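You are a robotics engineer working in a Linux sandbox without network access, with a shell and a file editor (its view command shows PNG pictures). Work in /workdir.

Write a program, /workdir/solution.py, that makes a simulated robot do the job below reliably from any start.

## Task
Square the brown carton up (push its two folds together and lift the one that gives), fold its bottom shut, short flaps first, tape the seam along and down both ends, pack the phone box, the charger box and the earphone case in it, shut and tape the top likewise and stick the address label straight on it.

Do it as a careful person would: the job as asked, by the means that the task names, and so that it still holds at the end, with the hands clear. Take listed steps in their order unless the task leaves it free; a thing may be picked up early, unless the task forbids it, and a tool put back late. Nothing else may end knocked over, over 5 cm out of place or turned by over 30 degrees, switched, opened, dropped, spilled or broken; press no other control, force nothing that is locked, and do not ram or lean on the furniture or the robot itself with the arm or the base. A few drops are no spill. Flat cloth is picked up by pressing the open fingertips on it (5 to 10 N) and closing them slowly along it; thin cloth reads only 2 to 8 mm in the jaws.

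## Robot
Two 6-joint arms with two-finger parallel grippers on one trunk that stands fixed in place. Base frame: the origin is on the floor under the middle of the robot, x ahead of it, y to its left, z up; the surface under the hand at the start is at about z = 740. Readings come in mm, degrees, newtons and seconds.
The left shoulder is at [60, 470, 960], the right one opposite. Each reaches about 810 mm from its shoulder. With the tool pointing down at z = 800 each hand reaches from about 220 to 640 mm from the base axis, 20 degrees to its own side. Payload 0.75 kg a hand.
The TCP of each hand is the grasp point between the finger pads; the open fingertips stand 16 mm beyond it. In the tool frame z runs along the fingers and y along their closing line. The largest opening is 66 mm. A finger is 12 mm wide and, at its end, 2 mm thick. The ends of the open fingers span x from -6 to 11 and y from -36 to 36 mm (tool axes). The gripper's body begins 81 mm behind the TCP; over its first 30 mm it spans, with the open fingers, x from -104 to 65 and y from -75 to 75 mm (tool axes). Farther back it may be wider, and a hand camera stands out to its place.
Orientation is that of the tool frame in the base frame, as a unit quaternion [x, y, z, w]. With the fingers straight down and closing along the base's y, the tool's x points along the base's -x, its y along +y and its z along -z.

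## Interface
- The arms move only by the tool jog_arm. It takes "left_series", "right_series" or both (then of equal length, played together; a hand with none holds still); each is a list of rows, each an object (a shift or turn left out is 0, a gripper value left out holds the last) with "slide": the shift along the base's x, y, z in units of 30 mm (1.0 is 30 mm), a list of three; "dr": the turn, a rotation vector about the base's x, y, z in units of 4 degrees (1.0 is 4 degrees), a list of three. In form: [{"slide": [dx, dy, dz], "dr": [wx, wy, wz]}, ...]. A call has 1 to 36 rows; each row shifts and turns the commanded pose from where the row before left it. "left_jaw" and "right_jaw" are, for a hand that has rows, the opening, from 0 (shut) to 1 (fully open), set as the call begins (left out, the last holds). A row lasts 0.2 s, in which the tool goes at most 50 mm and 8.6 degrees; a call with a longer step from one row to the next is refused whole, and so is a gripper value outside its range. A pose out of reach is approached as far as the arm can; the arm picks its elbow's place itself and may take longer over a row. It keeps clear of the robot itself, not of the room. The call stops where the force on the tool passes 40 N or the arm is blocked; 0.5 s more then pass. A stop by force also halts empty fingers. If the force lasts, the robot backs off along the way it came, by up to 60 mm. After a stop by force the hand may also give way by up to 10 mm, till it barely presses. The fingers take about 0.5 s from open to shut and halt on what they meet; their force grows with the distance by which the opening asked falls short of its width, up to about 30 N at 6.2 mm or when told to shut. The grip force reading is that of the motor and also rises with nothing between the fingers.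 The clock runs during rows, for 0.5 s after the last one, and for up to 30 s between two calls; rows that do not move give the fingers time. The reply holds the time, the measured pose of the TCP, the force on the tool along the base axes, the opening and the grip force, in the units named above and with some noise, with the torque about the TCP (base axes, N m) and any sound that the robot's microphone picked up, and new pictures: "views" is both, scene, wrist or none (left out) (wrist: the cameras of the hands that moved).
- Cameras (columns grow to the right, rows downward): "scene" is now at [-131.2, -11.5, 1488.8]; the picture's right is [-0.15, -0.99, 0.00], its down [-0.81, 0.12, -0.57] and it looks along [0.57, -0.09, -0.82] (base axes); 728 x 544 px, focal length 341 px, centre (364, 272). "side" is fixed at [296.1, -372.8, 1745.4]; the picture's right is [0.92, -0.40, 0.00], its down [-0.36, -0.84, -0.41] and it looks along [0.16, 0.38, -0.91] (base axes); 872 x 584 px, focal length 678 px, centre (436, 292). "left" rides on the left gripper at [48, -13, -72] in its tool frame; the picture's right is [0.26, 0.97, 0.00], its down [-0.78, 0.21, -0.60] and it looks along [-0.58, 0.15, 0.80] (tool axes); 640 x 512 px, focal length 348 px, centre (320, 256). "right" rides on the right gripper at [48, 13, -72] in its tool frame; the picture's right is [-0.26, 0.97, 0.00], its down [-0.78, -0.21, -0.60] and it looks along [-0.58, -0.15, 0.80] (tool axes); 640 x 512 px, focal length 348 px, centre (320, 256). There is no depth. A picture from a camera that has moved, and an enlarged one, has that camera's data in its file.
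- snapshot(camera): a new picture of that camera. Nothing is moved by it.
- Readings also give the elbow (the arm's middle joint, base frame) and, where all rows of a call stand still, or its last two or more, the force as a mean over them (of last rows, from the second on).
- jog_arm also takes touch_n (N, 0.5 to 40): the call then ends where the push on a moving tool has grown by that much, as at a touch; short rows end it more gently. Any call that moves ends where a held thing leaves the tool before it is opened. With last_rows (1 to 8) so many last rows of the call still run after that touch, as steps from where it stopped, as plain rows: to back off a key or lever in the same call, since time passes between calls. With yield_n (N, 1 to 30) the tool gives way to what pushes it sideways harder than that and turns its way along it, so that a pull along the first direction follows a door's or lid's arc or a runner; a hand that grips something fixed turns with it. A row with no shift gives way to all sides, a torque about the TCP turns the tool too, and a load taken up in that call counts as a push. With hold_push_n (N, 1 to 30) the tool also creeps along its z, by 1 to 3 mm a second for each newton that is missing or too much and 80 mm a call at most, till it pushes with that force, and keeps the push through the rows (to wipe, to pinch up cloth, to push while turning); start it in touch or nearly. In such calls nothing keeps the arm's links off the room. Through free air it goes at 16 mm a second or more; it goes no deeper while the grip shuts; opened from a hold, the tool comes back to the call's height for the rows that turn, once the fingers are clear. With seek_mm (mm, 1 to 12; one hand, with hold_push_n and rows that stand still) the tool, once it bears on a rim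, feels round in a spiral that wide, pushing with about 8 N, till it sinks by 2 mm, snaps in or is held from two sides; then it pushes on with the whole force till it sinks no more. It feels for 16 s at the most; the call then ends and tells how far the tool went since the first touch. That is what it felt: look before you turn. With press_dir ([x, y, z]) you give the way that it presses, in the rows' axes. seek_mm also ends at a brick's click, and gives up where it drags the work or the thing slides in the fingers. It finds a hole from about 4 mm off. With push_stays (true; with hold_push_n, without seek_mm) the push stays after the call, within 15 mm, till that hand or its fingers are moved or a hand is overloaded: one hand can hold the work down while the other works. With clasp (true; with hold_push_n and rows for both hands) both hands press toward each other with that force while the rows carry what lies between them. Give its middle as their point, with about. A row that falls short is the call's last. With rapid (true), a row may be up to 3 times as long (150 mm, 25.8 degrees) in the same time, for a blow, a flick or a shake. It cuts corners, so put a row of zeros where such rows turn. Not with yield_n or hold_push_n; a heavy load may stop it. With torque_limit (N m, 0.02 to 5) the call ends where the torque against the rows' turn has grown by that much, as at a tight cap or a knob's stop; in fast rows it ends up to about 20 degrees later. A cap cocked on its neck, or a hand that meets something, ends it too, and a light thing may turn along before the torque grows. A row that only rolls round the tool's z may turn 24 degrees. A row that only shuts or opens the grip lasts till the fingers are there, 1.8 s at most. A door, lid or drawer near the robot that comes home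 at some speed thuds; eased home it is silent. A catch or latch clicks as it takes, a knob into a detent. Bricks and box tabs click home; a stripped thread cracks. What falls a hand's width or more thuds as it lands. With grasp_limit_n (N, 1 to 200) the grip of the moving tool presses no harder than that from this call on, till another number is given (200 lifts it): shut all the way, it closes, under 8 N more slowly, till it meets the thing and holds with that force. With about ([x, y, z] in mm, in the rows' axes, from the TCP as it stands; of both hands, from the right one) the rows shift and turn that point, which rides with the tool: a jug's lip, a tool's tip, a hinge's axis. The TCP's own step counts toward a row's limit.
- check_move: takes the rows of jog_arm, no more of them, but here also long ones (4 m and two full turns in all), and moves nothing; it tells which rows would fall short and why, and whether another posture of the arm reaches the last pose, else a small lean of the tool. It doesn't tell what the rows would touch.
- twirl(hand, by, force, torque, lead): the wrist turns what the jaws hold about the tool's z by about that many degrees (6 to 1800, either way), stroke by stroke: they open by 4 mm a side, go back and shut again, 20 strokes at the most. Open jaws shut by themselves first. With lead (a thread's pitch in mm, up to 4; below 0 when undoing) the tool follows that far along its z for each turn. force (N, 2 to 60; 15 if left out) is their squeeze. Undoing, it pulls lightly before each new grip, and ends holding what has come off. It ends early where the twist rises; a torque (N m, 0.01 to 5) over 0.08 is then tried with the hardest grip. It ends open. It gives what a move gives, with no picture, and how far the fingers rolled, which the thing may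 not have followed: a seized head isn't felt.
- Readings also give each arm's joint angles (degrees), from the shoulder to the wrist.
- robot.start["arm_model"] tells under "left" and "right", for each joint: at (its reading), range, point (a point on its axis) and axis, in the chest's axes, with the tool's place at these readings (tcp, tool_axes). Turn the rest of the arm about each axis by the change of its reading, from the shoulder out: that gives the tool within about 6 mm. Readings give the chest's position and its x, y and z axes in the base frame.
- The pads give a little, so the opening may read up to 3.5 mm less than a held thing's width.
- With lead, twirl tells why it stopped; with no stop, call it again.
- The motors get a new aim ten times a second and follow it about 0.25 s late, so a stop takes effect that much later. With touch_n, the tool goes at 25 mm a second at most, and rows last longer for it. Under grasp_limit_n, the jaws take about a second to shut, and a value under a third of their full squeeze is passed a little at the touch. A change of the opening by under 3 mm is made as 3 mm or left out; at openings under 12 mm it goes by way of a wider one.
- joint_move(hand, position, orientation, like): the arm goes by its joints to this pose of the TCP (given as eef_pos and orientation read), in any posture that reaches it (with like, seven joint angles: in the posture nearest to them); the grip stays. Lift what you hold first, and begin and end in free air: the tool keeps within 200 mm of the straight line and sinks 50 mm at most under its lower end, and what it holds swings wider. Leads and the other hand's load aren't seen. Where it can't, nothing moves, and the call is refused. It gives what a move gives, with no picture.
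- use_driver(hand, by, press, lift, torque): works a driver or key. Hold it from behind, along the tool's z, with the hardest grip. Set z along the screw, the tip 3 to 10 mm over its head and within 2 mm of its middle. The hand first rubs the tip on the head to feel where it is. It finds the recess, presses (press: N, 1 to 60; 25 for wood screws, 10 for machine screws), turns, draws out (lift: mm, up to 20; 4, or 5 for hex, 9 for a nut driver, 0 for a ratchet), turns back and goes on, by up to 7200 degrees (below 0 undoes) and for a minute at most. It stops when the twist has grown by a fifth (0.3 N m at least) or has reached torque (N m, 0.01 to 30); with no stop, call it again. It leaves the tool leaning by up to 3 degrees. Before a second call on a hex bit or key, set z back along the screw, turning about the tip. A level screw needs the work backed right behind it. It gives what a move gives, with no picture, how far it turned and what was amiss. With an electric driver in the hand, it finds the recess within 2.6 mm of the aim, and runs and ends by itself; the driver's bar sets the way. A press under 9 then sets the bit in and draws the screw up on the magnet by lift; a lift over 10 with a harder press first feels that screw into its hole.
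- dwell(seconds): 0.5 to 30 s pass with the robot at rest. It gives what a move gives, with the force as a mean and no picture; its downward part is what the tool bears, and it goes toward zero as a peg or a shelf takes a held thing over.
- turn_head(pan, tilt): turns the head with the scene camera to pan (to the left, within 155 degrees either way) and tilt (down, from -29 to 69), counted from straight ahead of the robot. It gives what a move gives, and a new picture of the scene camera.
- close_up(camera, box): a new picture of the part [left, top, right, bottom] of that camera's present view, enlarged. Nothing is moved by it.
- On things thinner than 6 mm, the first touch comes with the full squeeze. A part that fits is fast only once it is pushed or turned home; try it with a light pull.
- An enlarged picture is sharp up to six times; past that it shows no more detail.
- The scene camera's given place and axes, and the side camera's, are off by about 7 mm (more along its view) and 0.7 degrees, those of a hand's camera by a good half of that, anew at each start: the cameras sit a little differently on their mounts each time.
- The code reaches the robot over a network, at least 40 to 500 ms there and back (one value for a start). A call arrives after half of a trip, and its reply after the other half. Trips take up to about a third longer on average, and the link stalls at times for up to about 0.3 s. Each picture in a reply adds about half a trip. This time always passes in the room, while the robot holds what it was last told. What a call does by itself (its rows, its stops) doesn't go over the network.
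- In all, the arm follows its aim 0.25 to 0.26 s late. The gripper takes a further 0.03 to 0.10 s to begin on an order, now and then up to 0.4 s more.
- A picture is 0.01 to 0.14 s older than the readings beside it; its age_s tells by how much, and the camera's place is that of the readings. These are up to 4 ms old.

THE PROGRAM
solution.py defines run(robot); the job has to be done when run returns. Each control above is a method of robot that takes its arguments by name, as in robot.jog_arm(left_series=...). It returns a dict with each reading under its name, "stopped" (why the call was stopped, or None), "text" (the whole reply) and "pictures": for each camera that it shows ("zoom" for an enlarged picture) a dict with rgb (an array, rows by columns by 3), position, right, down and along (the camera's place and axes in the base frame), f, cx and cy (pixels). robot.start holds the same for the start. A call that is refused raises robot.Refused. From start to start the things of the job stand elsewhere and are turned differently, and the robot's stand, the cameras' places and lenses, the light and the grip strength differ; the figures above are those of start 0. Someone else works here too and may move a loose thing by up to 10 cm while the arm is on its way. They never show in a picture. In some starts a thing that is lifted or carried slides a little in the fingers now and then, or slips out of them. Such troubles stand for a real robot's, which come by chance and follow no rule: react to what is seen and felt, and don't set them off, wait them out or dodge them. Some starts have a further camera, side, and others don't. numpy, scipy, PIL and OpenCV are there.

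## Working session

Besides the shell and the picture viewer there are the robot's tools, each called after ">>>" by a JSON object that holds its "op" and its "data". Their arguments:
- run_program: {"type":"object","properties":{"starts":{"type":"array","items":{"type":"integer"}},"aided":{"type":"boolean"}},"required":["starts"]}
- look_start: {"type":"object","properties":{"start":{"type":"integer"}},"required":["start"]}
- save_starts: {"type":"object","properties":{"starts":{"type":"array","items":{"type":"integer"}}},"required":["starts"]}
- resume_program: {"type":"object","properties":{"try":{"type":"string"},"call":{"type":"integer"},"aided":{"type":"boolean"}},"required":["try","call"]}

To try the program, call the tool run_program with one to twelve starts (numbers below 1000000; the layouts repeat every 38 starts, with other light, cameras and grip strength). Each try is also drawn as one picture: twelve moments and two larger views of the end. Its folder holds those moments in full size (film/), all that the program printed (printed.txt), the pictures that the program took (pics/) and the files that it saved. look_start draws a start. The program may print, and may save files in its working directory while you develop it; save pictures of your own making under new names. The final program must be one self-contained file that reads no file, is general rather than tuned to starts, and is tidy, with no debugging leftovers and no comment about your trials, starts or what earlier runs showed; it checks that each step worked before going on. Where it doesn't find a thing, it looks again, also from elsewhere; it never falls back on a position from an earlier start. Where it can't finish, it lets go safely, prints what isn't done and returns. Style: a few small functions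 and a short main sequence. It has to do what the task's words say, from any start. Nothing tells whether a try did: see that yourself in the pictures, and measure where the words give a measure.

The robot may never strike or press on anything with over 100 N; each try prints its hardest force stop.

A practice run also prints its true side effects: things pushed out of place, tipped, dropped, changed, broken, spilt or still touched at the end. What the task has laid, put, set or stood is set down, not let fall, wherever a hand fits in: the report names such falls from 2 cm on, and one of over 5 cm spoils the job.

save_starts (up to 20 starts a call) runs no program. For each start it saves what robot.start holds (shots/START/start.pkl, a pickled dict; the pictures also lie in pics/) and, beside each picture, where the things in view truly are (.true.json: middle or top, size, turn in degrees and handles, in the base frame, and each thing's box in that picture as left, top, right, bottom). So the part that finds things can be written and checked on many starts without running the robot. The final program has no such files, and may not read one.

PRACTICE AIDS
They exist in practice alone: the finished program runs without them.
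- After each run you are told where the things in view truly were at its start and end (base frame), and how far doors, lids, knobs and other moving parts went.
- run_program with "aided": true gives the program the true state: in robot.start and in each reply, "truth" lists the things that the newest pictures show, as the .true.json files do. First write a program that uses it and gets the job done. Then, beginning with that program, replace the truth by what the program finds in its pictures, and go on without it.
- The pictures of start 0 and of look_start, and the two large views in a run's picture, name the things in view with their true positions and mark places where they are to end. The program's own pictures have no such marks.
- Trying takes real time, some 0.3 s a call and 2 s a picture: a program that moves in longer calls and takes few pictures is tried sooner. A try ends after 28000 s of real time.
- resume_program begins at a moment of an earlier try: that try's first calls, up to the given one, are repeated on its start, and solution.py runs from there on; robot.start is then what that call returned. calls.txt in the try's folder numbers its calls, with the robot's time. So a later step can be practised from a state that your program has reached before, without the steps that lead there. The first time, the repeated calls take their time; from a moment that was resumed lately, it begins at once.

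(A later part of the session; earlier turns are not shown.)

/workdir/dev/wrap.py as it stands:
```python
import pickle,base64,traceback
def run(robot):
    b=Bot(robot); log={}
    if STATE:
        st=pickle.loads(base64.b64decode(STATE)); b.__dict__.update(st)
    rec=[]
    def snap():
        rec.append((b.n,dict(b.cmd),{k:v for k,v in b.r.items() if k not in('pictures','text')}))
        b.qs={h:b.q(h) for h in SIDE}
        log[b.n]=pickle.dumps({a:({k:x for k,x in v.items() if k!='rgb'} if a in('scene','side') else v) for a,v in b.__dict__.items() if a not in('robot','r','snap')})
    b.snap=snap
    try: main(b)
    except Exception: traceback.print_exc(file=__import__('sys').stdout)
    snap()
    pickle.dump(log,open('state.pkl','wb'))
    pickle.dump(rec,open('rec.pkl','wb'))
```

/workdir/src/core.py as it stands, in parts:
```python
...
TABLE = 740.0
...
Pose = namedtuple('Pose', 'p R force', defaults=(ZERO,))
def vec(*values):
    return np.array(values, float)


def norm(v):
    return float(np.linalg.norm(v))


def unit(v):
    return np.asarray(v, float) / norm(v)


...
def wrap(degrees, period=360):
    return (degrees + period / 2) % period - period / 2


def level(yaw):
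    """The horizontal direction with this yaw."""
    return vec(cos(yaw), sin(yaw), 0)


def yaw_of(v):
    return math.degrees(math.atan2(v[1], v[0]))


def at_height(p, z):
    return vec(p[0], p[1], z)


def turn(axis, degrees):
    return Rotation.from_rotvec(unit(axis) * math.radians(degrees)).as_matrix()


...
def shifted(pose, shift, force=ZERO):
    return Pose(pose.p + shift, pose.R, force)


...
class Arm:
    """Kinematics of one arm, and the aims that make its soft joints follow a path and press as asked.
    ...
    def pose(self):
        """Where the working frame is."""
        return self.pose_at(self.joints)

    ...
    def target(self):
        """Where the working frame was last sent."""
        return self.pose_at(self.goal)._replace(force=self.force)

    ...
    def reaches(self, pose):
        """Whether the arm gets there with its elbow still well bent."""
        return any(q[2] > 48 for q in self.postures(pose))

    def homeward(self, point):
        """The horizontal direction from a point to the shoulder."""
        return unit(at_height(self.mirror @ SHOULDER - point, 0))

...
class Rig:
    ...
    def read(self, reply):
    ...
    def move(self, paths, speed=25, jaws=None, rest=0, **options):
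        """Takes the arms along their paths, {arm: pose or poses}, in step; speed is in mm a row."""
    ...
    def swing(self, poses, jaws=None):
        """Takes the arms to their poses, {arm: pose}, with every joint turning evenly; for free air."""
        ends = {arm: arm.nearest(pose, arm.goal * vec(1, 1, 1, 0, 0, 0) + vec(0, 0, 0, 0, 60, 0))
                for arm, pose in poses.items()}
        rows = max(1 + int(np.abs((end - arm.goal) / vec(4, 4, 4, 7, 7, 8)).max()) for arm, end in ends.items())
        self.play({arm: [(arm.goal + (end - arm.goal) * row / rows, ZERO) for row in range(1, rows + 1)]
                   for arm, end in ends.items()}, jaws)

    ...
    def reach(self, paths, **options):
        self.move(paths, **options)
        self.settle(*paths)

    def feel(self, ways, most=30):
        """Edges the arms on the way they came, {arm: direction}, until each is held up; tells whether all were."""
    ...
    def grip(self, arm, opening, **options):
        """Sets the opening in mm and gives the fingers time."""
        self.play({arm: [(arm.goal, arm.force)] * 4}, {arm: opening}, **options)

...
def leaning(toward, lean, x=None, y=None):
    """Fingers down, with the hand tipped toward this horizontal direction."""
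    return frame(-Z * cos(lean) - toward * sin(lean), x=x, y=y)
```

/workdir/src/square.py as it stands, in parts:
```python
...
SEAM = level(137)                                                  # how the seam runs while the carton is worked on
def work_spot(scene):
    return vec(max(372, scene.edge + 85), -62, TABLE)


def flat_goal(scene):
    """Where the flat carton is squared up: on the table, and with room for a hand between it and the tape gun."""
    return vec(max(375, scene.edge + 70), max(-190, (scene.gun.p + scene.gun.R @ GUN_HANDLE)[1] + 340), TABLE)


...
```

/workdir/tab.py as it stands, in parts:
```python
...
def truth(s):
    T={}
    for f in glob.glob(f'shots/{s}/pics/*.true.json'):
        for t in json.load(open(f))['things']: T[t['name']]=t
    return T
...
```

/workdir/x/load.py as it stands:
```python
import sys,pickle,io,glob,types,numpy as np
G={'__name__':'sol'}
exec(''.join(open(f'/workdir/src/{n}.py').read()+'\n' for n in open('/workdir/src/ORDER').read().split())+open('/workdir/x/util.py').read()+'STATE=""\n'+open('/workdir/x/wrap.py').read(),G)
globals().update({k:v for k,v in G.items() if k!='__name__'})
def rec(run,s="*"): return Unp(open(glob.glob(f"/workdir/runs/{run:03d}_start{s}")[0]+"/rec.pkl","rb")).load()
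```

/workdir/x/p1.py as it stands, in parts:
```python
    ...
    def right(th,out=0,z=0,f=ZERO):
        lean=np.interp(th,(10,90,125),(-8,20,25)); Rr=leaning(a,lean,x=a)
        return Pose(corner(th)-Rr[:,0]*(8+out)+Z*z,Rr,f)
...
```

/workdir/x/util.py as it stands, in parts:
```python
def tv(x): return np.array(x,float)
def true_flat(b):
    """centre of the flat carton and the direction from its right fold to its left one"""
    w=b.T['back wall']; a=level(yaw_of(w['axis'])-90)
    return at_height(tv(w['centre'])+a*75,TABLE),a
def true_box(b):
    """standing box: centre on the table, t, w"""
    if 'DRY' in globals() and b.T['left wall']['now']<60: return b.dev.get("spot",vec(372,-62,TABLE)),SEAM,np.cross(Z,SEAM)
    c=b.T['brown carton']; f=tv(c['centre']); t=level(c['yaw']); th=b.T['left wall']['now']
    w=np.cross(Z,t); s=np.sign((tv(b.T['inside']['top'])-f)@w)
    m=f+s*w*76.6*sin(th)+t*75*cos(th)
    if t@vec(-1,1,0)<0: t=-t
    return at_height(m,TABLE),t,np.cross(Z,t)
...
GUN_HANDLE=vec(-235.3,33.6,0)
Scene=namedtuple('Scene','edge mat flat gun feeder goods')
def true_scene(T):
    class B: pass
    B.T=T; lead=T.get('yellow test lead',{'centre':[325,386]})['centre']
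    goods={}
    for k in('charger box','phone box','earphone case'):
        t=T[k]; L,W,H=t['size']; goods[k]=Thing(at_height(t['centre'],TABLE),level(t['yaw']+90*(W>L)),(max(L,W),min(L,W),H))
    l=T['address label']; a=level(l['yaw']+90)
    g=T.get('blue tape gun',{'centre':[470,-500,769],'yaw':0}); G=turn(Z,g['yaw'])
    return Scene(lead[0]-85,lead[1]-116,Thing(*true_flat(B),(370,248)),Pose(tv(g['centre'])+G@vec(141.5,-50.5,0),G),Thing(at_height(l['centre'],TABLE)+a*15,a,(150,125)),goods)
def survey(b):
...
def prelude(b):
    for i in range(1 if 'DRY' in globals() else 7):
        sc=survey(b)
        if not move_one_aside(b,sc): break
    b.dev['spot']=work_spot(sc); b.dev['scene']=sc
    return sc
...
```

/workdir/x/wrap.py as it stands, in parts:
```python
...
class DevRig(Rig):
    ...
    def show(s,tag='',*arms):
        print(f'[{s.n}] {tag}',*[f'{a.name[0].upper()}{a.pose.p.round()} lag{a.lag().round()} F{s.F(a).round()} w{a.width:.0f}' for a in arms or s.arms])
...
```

View /workdir/tmp/a.png

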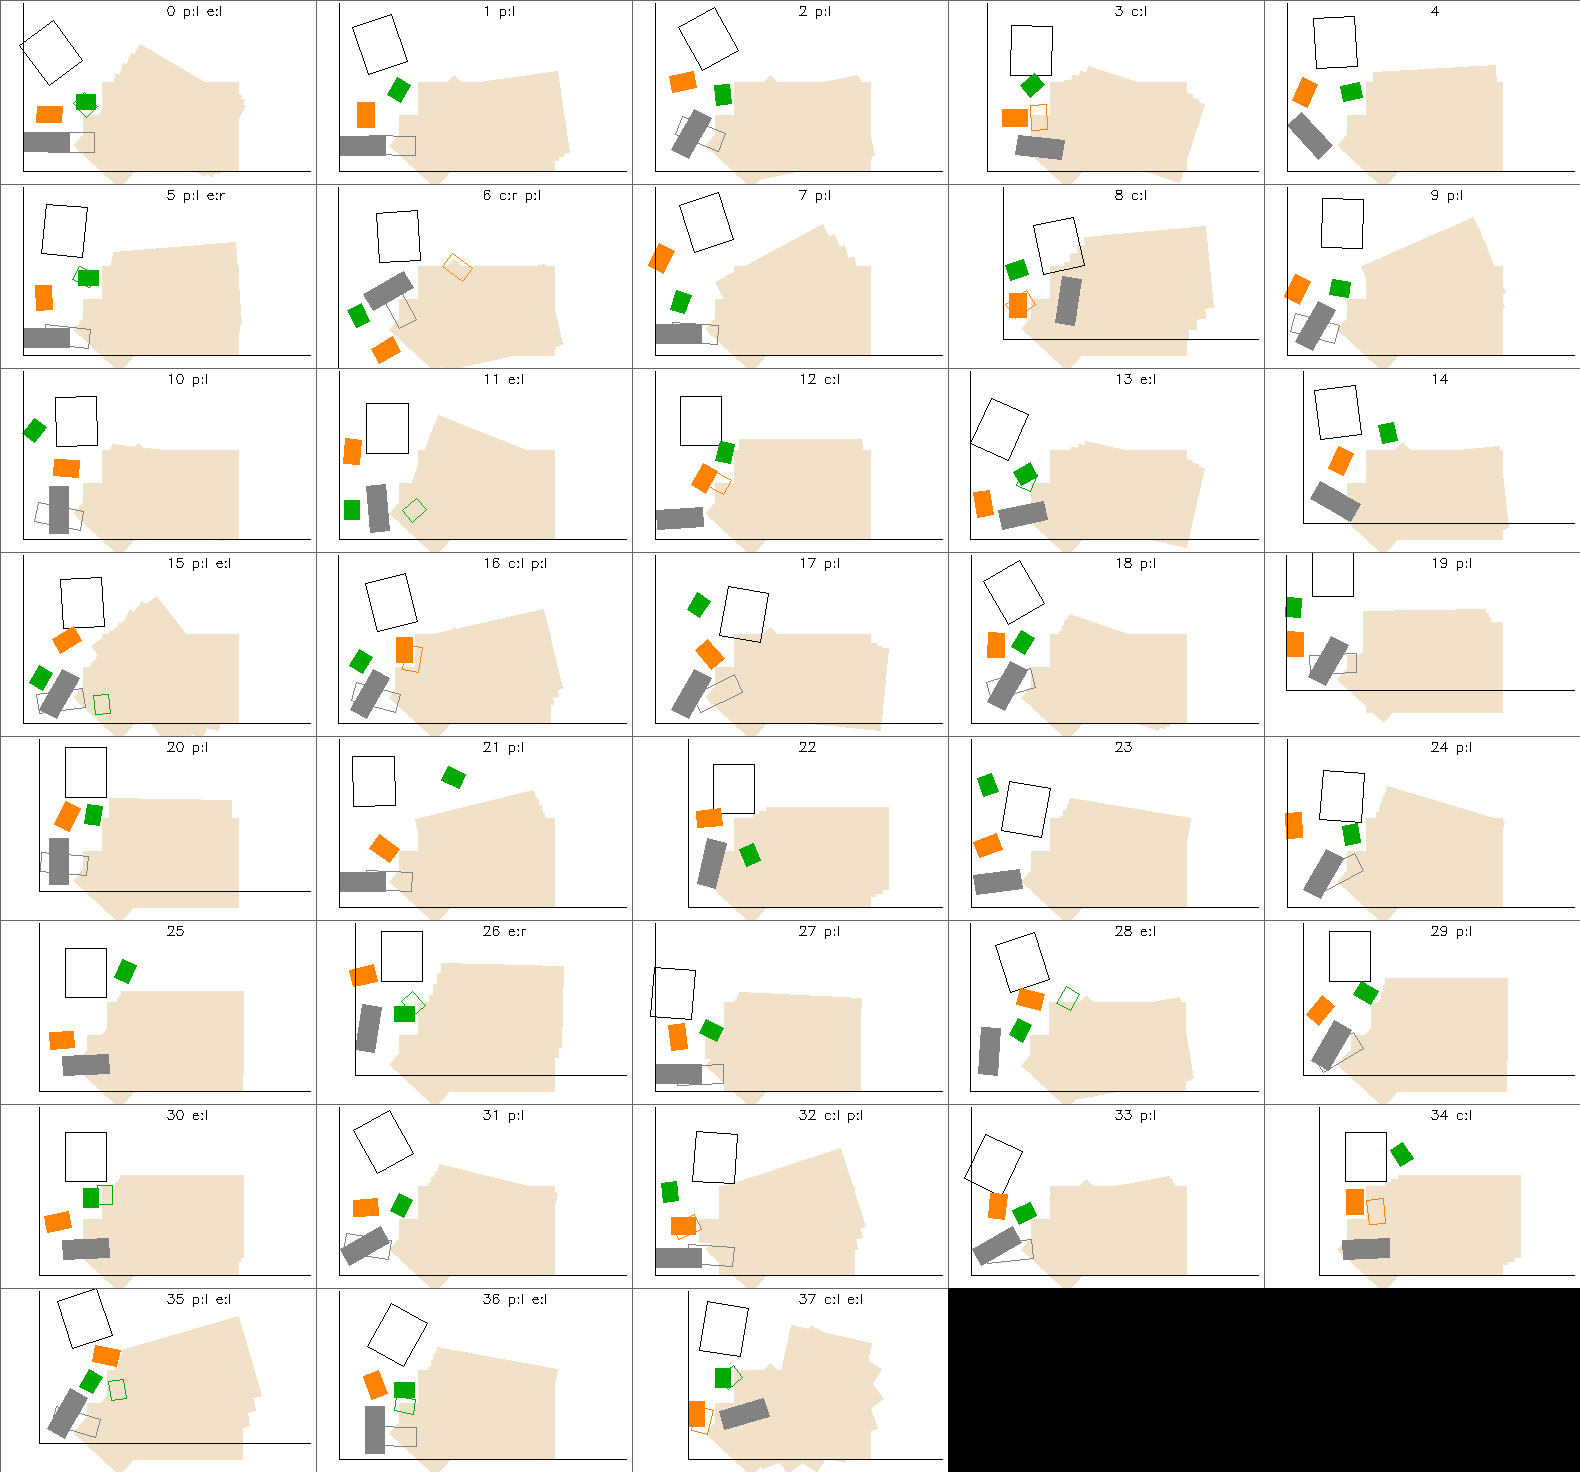

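```bash
cd /workdir
cat > src/goods.py <<'E'
# ---------------------------------------------------------------- goods

# Something that lies flat: its middle, the way of its length, and its length, width and height.
Thing = namedtuple('Thing', 'centre along size')
PACKING_LEAN, PACKING_HOLD = 18, {'phone box': -28, 'charger box': 14, 'earphone case': 0}


def outline(thing, margin=0.0):
    (x, y), (c, s) = thing.centre[:2], thing.along[:2]
    length, width = thing.size[0] / 2 + margin, thing.size[1] / 2 + margin
    return np.float32([(x + c * length * i - s * width * j, y + s * length * i + c * width * j)
                       for i, j in ((1, 1), (-1, 1), (-1, -1), (1, -1))])


def overlap(thing, others, margin=0.0):
    """The area that a thing, grown by margin, shares with others."""
    own = outline(thing, margin)
    return sum(cv2.intersectConvexConvex(own, outline(other))[0] for other in others)


def usable(arm, pose, width, scene):
    """Whether a hand, with its fingers that far apart, gets down to this pose past the label feeder."""
    toward = unit(at_height(pose.R[:, 0], 0))
    hand = [Thing(pose.p + toward * (3 - 20 * pose.R[:, 2] @ toward), toward, (36, width + 45)), Thing(pose.p + toward * 60, toward, (90, 50))]
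    return sum(overlap(part, scene.feeder) for part in hand) < 50 and all(arm.reaches(shifted(pose, Z * up)) for up in (0, 80))


def grip_on(good, way, lean, offset=0.0):
    """Fingertips either side of a good, the hand tipped toward one of its ends (way is 1 or -1)."""
    toward = good.along * way
    return Pose(at_height(good.centre + toward * offset, TABLE + 6 + lean / 8), leaning(toward, lean, x=toward))


def ways_to_grip(arm, good, scene, lean, offset=0.0):
    ways = sorted((1, -1), key=lambda way: -way * good.along @ arm.homeward(good.centre))
    return [way for way in ways if usable(arm, grip_on(good, way, lean, offset), good.size[1] + 16, scene)]


def packing_grip(rig, name, good, scene):
    """The right hand's grip for lowering this good into the carton; None if it can't be had where the good lies."""
    for way in ways_to_grip(rig.right, good, scene, PACKING_LEAN, PACKING_HOLD[name]):
        return grip_on(good, way, PACKING_LEAN, PACKING_HOLD[name])
    return None


def take(rig, arm, good, pose):
    """Picks a good up; tells whether it is in the hand."""
    width = good.size[1]
    rig.swing({arm: shifted(pose, 130 * Z)}, jaws={arm: width + 16})
    rig.reach({arm: shifted(pose, Z * (good.size[2] + 15))})
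    rig.move({arm: pose}, speed=10); rig.show('at good', arm)
    rig.grip(arm, 0, grasp_limit_n=18)
    rig.move({arm: shifted(pose, 80 * Z)}, speed=15); rig.show('lifted', arm)
    return abs(arm.width - width) < 7


def carry(rig, arm, good, source, target):
    if take(rig, arm, good, source):
        rig.swing({arm: shifted(target, 80 * Z)})
        rig.reach({arm: shifted(target, 30 * Z)})
        rig.move({arm: shifted(target, -2 * Z)}, speed=8); rig.show('put', arm)
        rig.grip(arm, good.size[1] + 14, grasp_limit_n=200)
        rig.move({arm: shifted(target, 100 * Z)})


def slide(rig, arm, good, source, target):
    rig.swing({arm: shifted(source, 90 * Z)}, jaws={arm: 0})
    rig.reach({arm: shifted(source, 35 * Z)})
    rig.move({arm: shifted(source, 8 * Z)})
    if rig.feel({arm: -Z}, most=21):
        shift = target.p - source.p
        rig.move({arm: [Pose(arm.pose.p, source.R, -3 * Z), Pose(arm.pose.p + shift, source.R, 1.5 * unit(shift) - 3 * Z)]}, speed=8)
    rig.move({arm: shifted(arm.target, 90 * Z)})


def free_places(good, scene, in_use):
    """Where on the table a good could lie, the nearest places first."""
    others = [other for other in scene.goods.values() if other is not good] + scene.feeder
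    spots = [vec(x, y, TABLE) for x in np.arange(scene.edge + 35, 585, 10) for y in np.arange(-260, scene.mat, 10)]
    for spot in sorted(spots, key=lambda spot: norm(spot - good.centre)):
        for along in (good.along, X, Y, level(45), level(135)):
            place = Thing(spot, along, good.size)
            corners = outline(place)
            if (corners[:, 0].min() > scene.edge + 8 and corners[:, 1].max() < scene.mat + 12
                    and not overlap(place, in_use, 6) and not overlap(place, others, 14)):
                yield place


def plan_shift(rig, name, scene, in_use, suits):
    """How to get a good to a free place that suits: (carry or slide, arm, good, from, to); None if there is no way."""
    good = scene.goods[name]
    grips = [(arm, way, lean) for lean in (10, 20, 30) for arm in rig.arms for way in ways_to_grip(arm, good, scene, lean)]
    others = [other for other in scene.goods.values() if other is not good] + scene.feeder + [scene.carton]
    for place in free_places(good, scene, in_use):
        if grips and suits(place):
            for arm, way, lean in grips:
                for there in ways_to_grip(arm, place, scene, lean):
                    return carry, arm, good, grip_on(good, way, lean), grip_on(place, there, lean)
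        elif not grips and place.along is good.along and can_grip(rig, place, scene):
            if any(overlap(good._replace(centre=centre), others) > 30 for centre in np.linspace(good.centre, place.centre, 8)[2:]):
                continue
            for arm in rig.arms:
                home = arm.homeward(good.centre)
                poses = [Pose(thing.centre + Z * good.size[2], leaning(home, 45, x=home)) for thing in (good, place)]
                if all(usable(arm, pose, 0, scene) for pose in poses):
                    return (slide, arm, good, *poses)
    return None


def can_grip(rig, good, scene):
    return any(ways_to_grip(arm, good._replace(centre=good.centre + shift), scene, 20)
               for arm in rig.arms for shift in [-12 * arm.homeward(good.centre)])


def zones_in_use(scene):
    """Where the carton and the hands will be before the goods are packed."""
    flat, goal = scene.carton, flat_goal(scene)
    sweep = [Thing(flat.centre + (goal - flat.centre) * s, turn(Z, wrap(90 - yaw_of(flat.along)) * s) @ flat.along, flat.size)
             for s in np.linspace(0.2, 1, 5)]
    return sweep + [Thing(goal, Y, (400, 260)), Thing(goal + 215 * Y, Y, (90, 50)),
                    Thing(work_spot(scene) + 15 * SEAM, SEAM, (290, 190))]


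def plan_clearing(rig, scene):
    """The next shift that clears the room for the carton; None if it is clear or can't be made any clearer."""
    in_use = zones_in_use(scene)
    in_the_way = [name for name, good in scene.goods.items() if overlap(good, in_use) > 20]
    for name in in_the_way:
        plan = plan_shift(rig, name, scene, in_use + [scene.carton], lambda place: True)
        if plan:
            return plan
    for name, good in scene.goods.items() if in_the_way else ():
        plan = name not in in_the_way and plan_shift(rig, name, scene, in_use + [scene.carton], lambda place: place.centre[0] + place.centre[1] > good.centre[0] + good.centre[1] + 30)
        if plan:
            return plan
    return None
E
python3 - <<'E'
s=open('src/square.py').read()
s=s.replace("scene.edge + 85), -62, TABLE)","scene.edge + 85), -135, TABLE)")
open('src/square.py','w').write(s)
s=open('x/util.py').read()
s=s.replace("'edge mat flat gun","'edge mat carton gun").replace("Thing(at_height(l['centre'],TABLE)+a*15,a,(150,125)),goods","[Thing(at_height(l['centre'],TABLE)+a*26,a,(120,122)),Thing(at_height(l['centre'],TABLE),a,(114,80))],goods").replace("vec(372,-62,TABLE)","vec(372,-135,TABLE)")
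s=s.replace("        if not move_one_aside(b,sc): break\n","        plan=plan_clearing(b,sc)\n        if not plan: break\n        plan[0](b,*plan[1:])\n")
open('x/util.py','w').write(s)
E
cat > tmp/park.py <<'E'
exec(open('/workdir/x/load.py').read())
sys.path.insert(0,'/workdir'); from tab import truth
import time
class R: left,right=arms=Arm('left'),Arm('right')
S=.33; W,H=int(960*S),int(560*S); tiles=[]
def apply(sc,p):
    k=[k for k,g in sc.goods.items() if g is p[2]][0]; g=p[2]
    sc.goods[k]=Thing(at_height(p[4].p,TABLE),unit(at_height(p[4].R[:,0],0)) if p[0] is carry else g.along,g.size); return k[0]+('' if p[0] is carry else '~')+p[1].name[0].upper()
for s in range(38):
    T={k.replace('brown carton ',''):v for k,v in truth(s).items()}
    if 'back wall' not in T:
        c=T['brown carton']; T['back wall']={'axis':level(c['yaw']-90),'centre':tv(c['centre'])+150*level(c['yaw'])}
    sc=true_scene(T); use=zones_in_use(sc); im=np.full((H,W,3),255,np.uint8)
    px=lambda P:np.int32(np.c_[(340-P[:,1])*S,(760-P[:,0])*S])
    for u in use: cv2.fillPoly(im,[px(outline(u))],(200,225,240))
    for f in sc.feeder: cv2.polylines(im,[px(outline(f))],True,0)
    cols={'charger box':(0,130,255),'phone box':(130,130,130),'earphone case':(0,170,0)}
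    for k,g in sc.goods.items(): cv2.polylines(im,[px(outline(g))],True,cols[k])
    log=[]; t0=time.time()
    for i in range(7):
        p=plan_clearing(R,sc)
        if not p: break
        log.append(apply(sc,p))
    bad=[(k,round(overlap(g,use))) for k,g in sc.goods.items() if overlap(g,use)>20]
    for k,g in sc.goods.items(): cv2.fillPoly(im,[px(outline(g))],cols[k])
    box=Thing(work_spot(sc),SEAM,(227,157)); sc=sc._replace(carton=box); zone=[box._replace(size=(260,260))]; log.append('|')
    for i in range(12):
        ready=[k for k in sc.goods if k!='earphone case' or 'phone box' not in sc.goods]
        k=next((k for k in ready if packing_grip(R,k,sc.goods[k],sc)),None)
        if k: del sc.goods[k]; log.append(k[0].upper()); continue
        p=next(filter(None,(plan_shift(R,k,sc,zone,lambda pl:packing_grip(R,k,pl._replace(centre=pl.centre-10*R.right.homeward(pl.centre)),sc)) for k in ready)),None)
        if not p: break
        log.append(apply(sc,p))
        for k,g in sc.goods.items():
            if g.centre[:2].tolist()==p[4].p[:2].tolist(): cv2.polylines(im,[px(outline(g))],True,(255,0,0))
    print(s,*log,*bad,*sc.goods,round(time.time()-t0),end=' ;  ')
    cv2.polylines(im,[px(np.array([[sc.edge,-600],[sc.edge,sc.mat],[750,sc.mat]]))],False,0); cv2.polylines(im,[px(outline(box))],True,0)
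    cv2.putText(im,f'{s}',(W-30,15),0,.45,(0,0,0),1); im[0]=im[:,0]=100; tiles.append(im)
tiles+=[tiles[0]*0]*2
cv2.imwrite('/workdir/tmp/a.png',np.vstack([np.hstack(tiles[i:i+5]) for i in range(0,40,5)]))
E
time python3 tmp/park.py
```

```text
0 pL | pL P cL C eL E 3 ;  1 pL | pL P cL C eL E 4 ;  2 pL | cL C pL P eL E 3 ;  3 cL pL | pL P cL C e~L eL E 3 ;  4 | cL C pL P eL E 2 ;  5 | pL P cL C eL E 3 ;  6 cR pL | C pL P eL E 1 ;  7 | pL P cL C eL E 5 ;  8 cL cL cL pL | charger box phone box earphone case 4 ;  9 | cL C pL P eL E 1 ;  10 | cL C pL P eL E 2 ;  11 eL | charger box phone box earphone case 3 ;  12 cL | cL C pL P eL E 2 ;  13 pL | cL C pL P eL E 3 ;  14 pL | charger box phone box earphone case 2 ;  15 eL | cL C pL P eL E 1 ;  16 cL | cL C pL P eL E 2 ;  17 pL | pL P cL C eL E 4 ;  18 pL | cL C pL P eL E 3 ;  19 pL | charger box phone box earphone case 2 ;  20 pL | charger box phone box earphone case 2 ;  21 | cL C pL P e~R E 1 ;  22 pL cL cL pL eR | cL C pL P eL E 8 ;  23 | cL C pL P e~L eL E 2 ;  24 pL | cL C pL P eL E 2 ;  25 pL | pL P cL C e~R eL E 3 ;  26 e~L | cL C phone box earphone case 2 ;  27 eL | pL P cL C eL E 3 ;  28 e~R | c~L cL C pL P E 2 ;  29 pL | charger box phone box earphone case 2 ;  30 pL eL | pL P cL C eL E 3 ;  31 | cL C pL P eL E 2 ;  32 pL | pL P cL C eL E 4 ;  33 | pL P cL C eL E 3 ;  34 cL pL | pL P cL C eR E 2 ;  35 pL eR | c~L charger box phone box earphone case 2 ;  36 pL eL | pL P cL C eL E 5 ;  37 pL eL | cL C pL P eL E 1 ;  
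real	1m42.216s
user	1m42.044s
sys	0m0.132s
```

```bash
cd /workdir; ls; cat src/ORDER; wc -l src/* x/*.py
```

```text
__pycache__
camerr.py
dev
dry.py
hd.sh
lay.py
mk.py
mk.sh
mont.py
ortho.py
pics
runs
shots
solution.py
src
start0
tab.py
tmp
x
z.sh
core square goods flaps
    1 src/ORDER
  321 src/core.py
   35 src/flaps.py
  136 src/goods.py
  125 src/square.py
    5 x/a1.py
    3 x/f1.py
    5 x/load.py
   10 x/m1.py
   34 x/p1.py
   13 x/p2.py
   26 x/p3.py
    2 x/p4.py
    4 x/s1.py
    3 x/s2.py
    9 x/s3.py
   17 x/s4.py
   50 x/util.py
   54 x/wrap.py
  853 total
```

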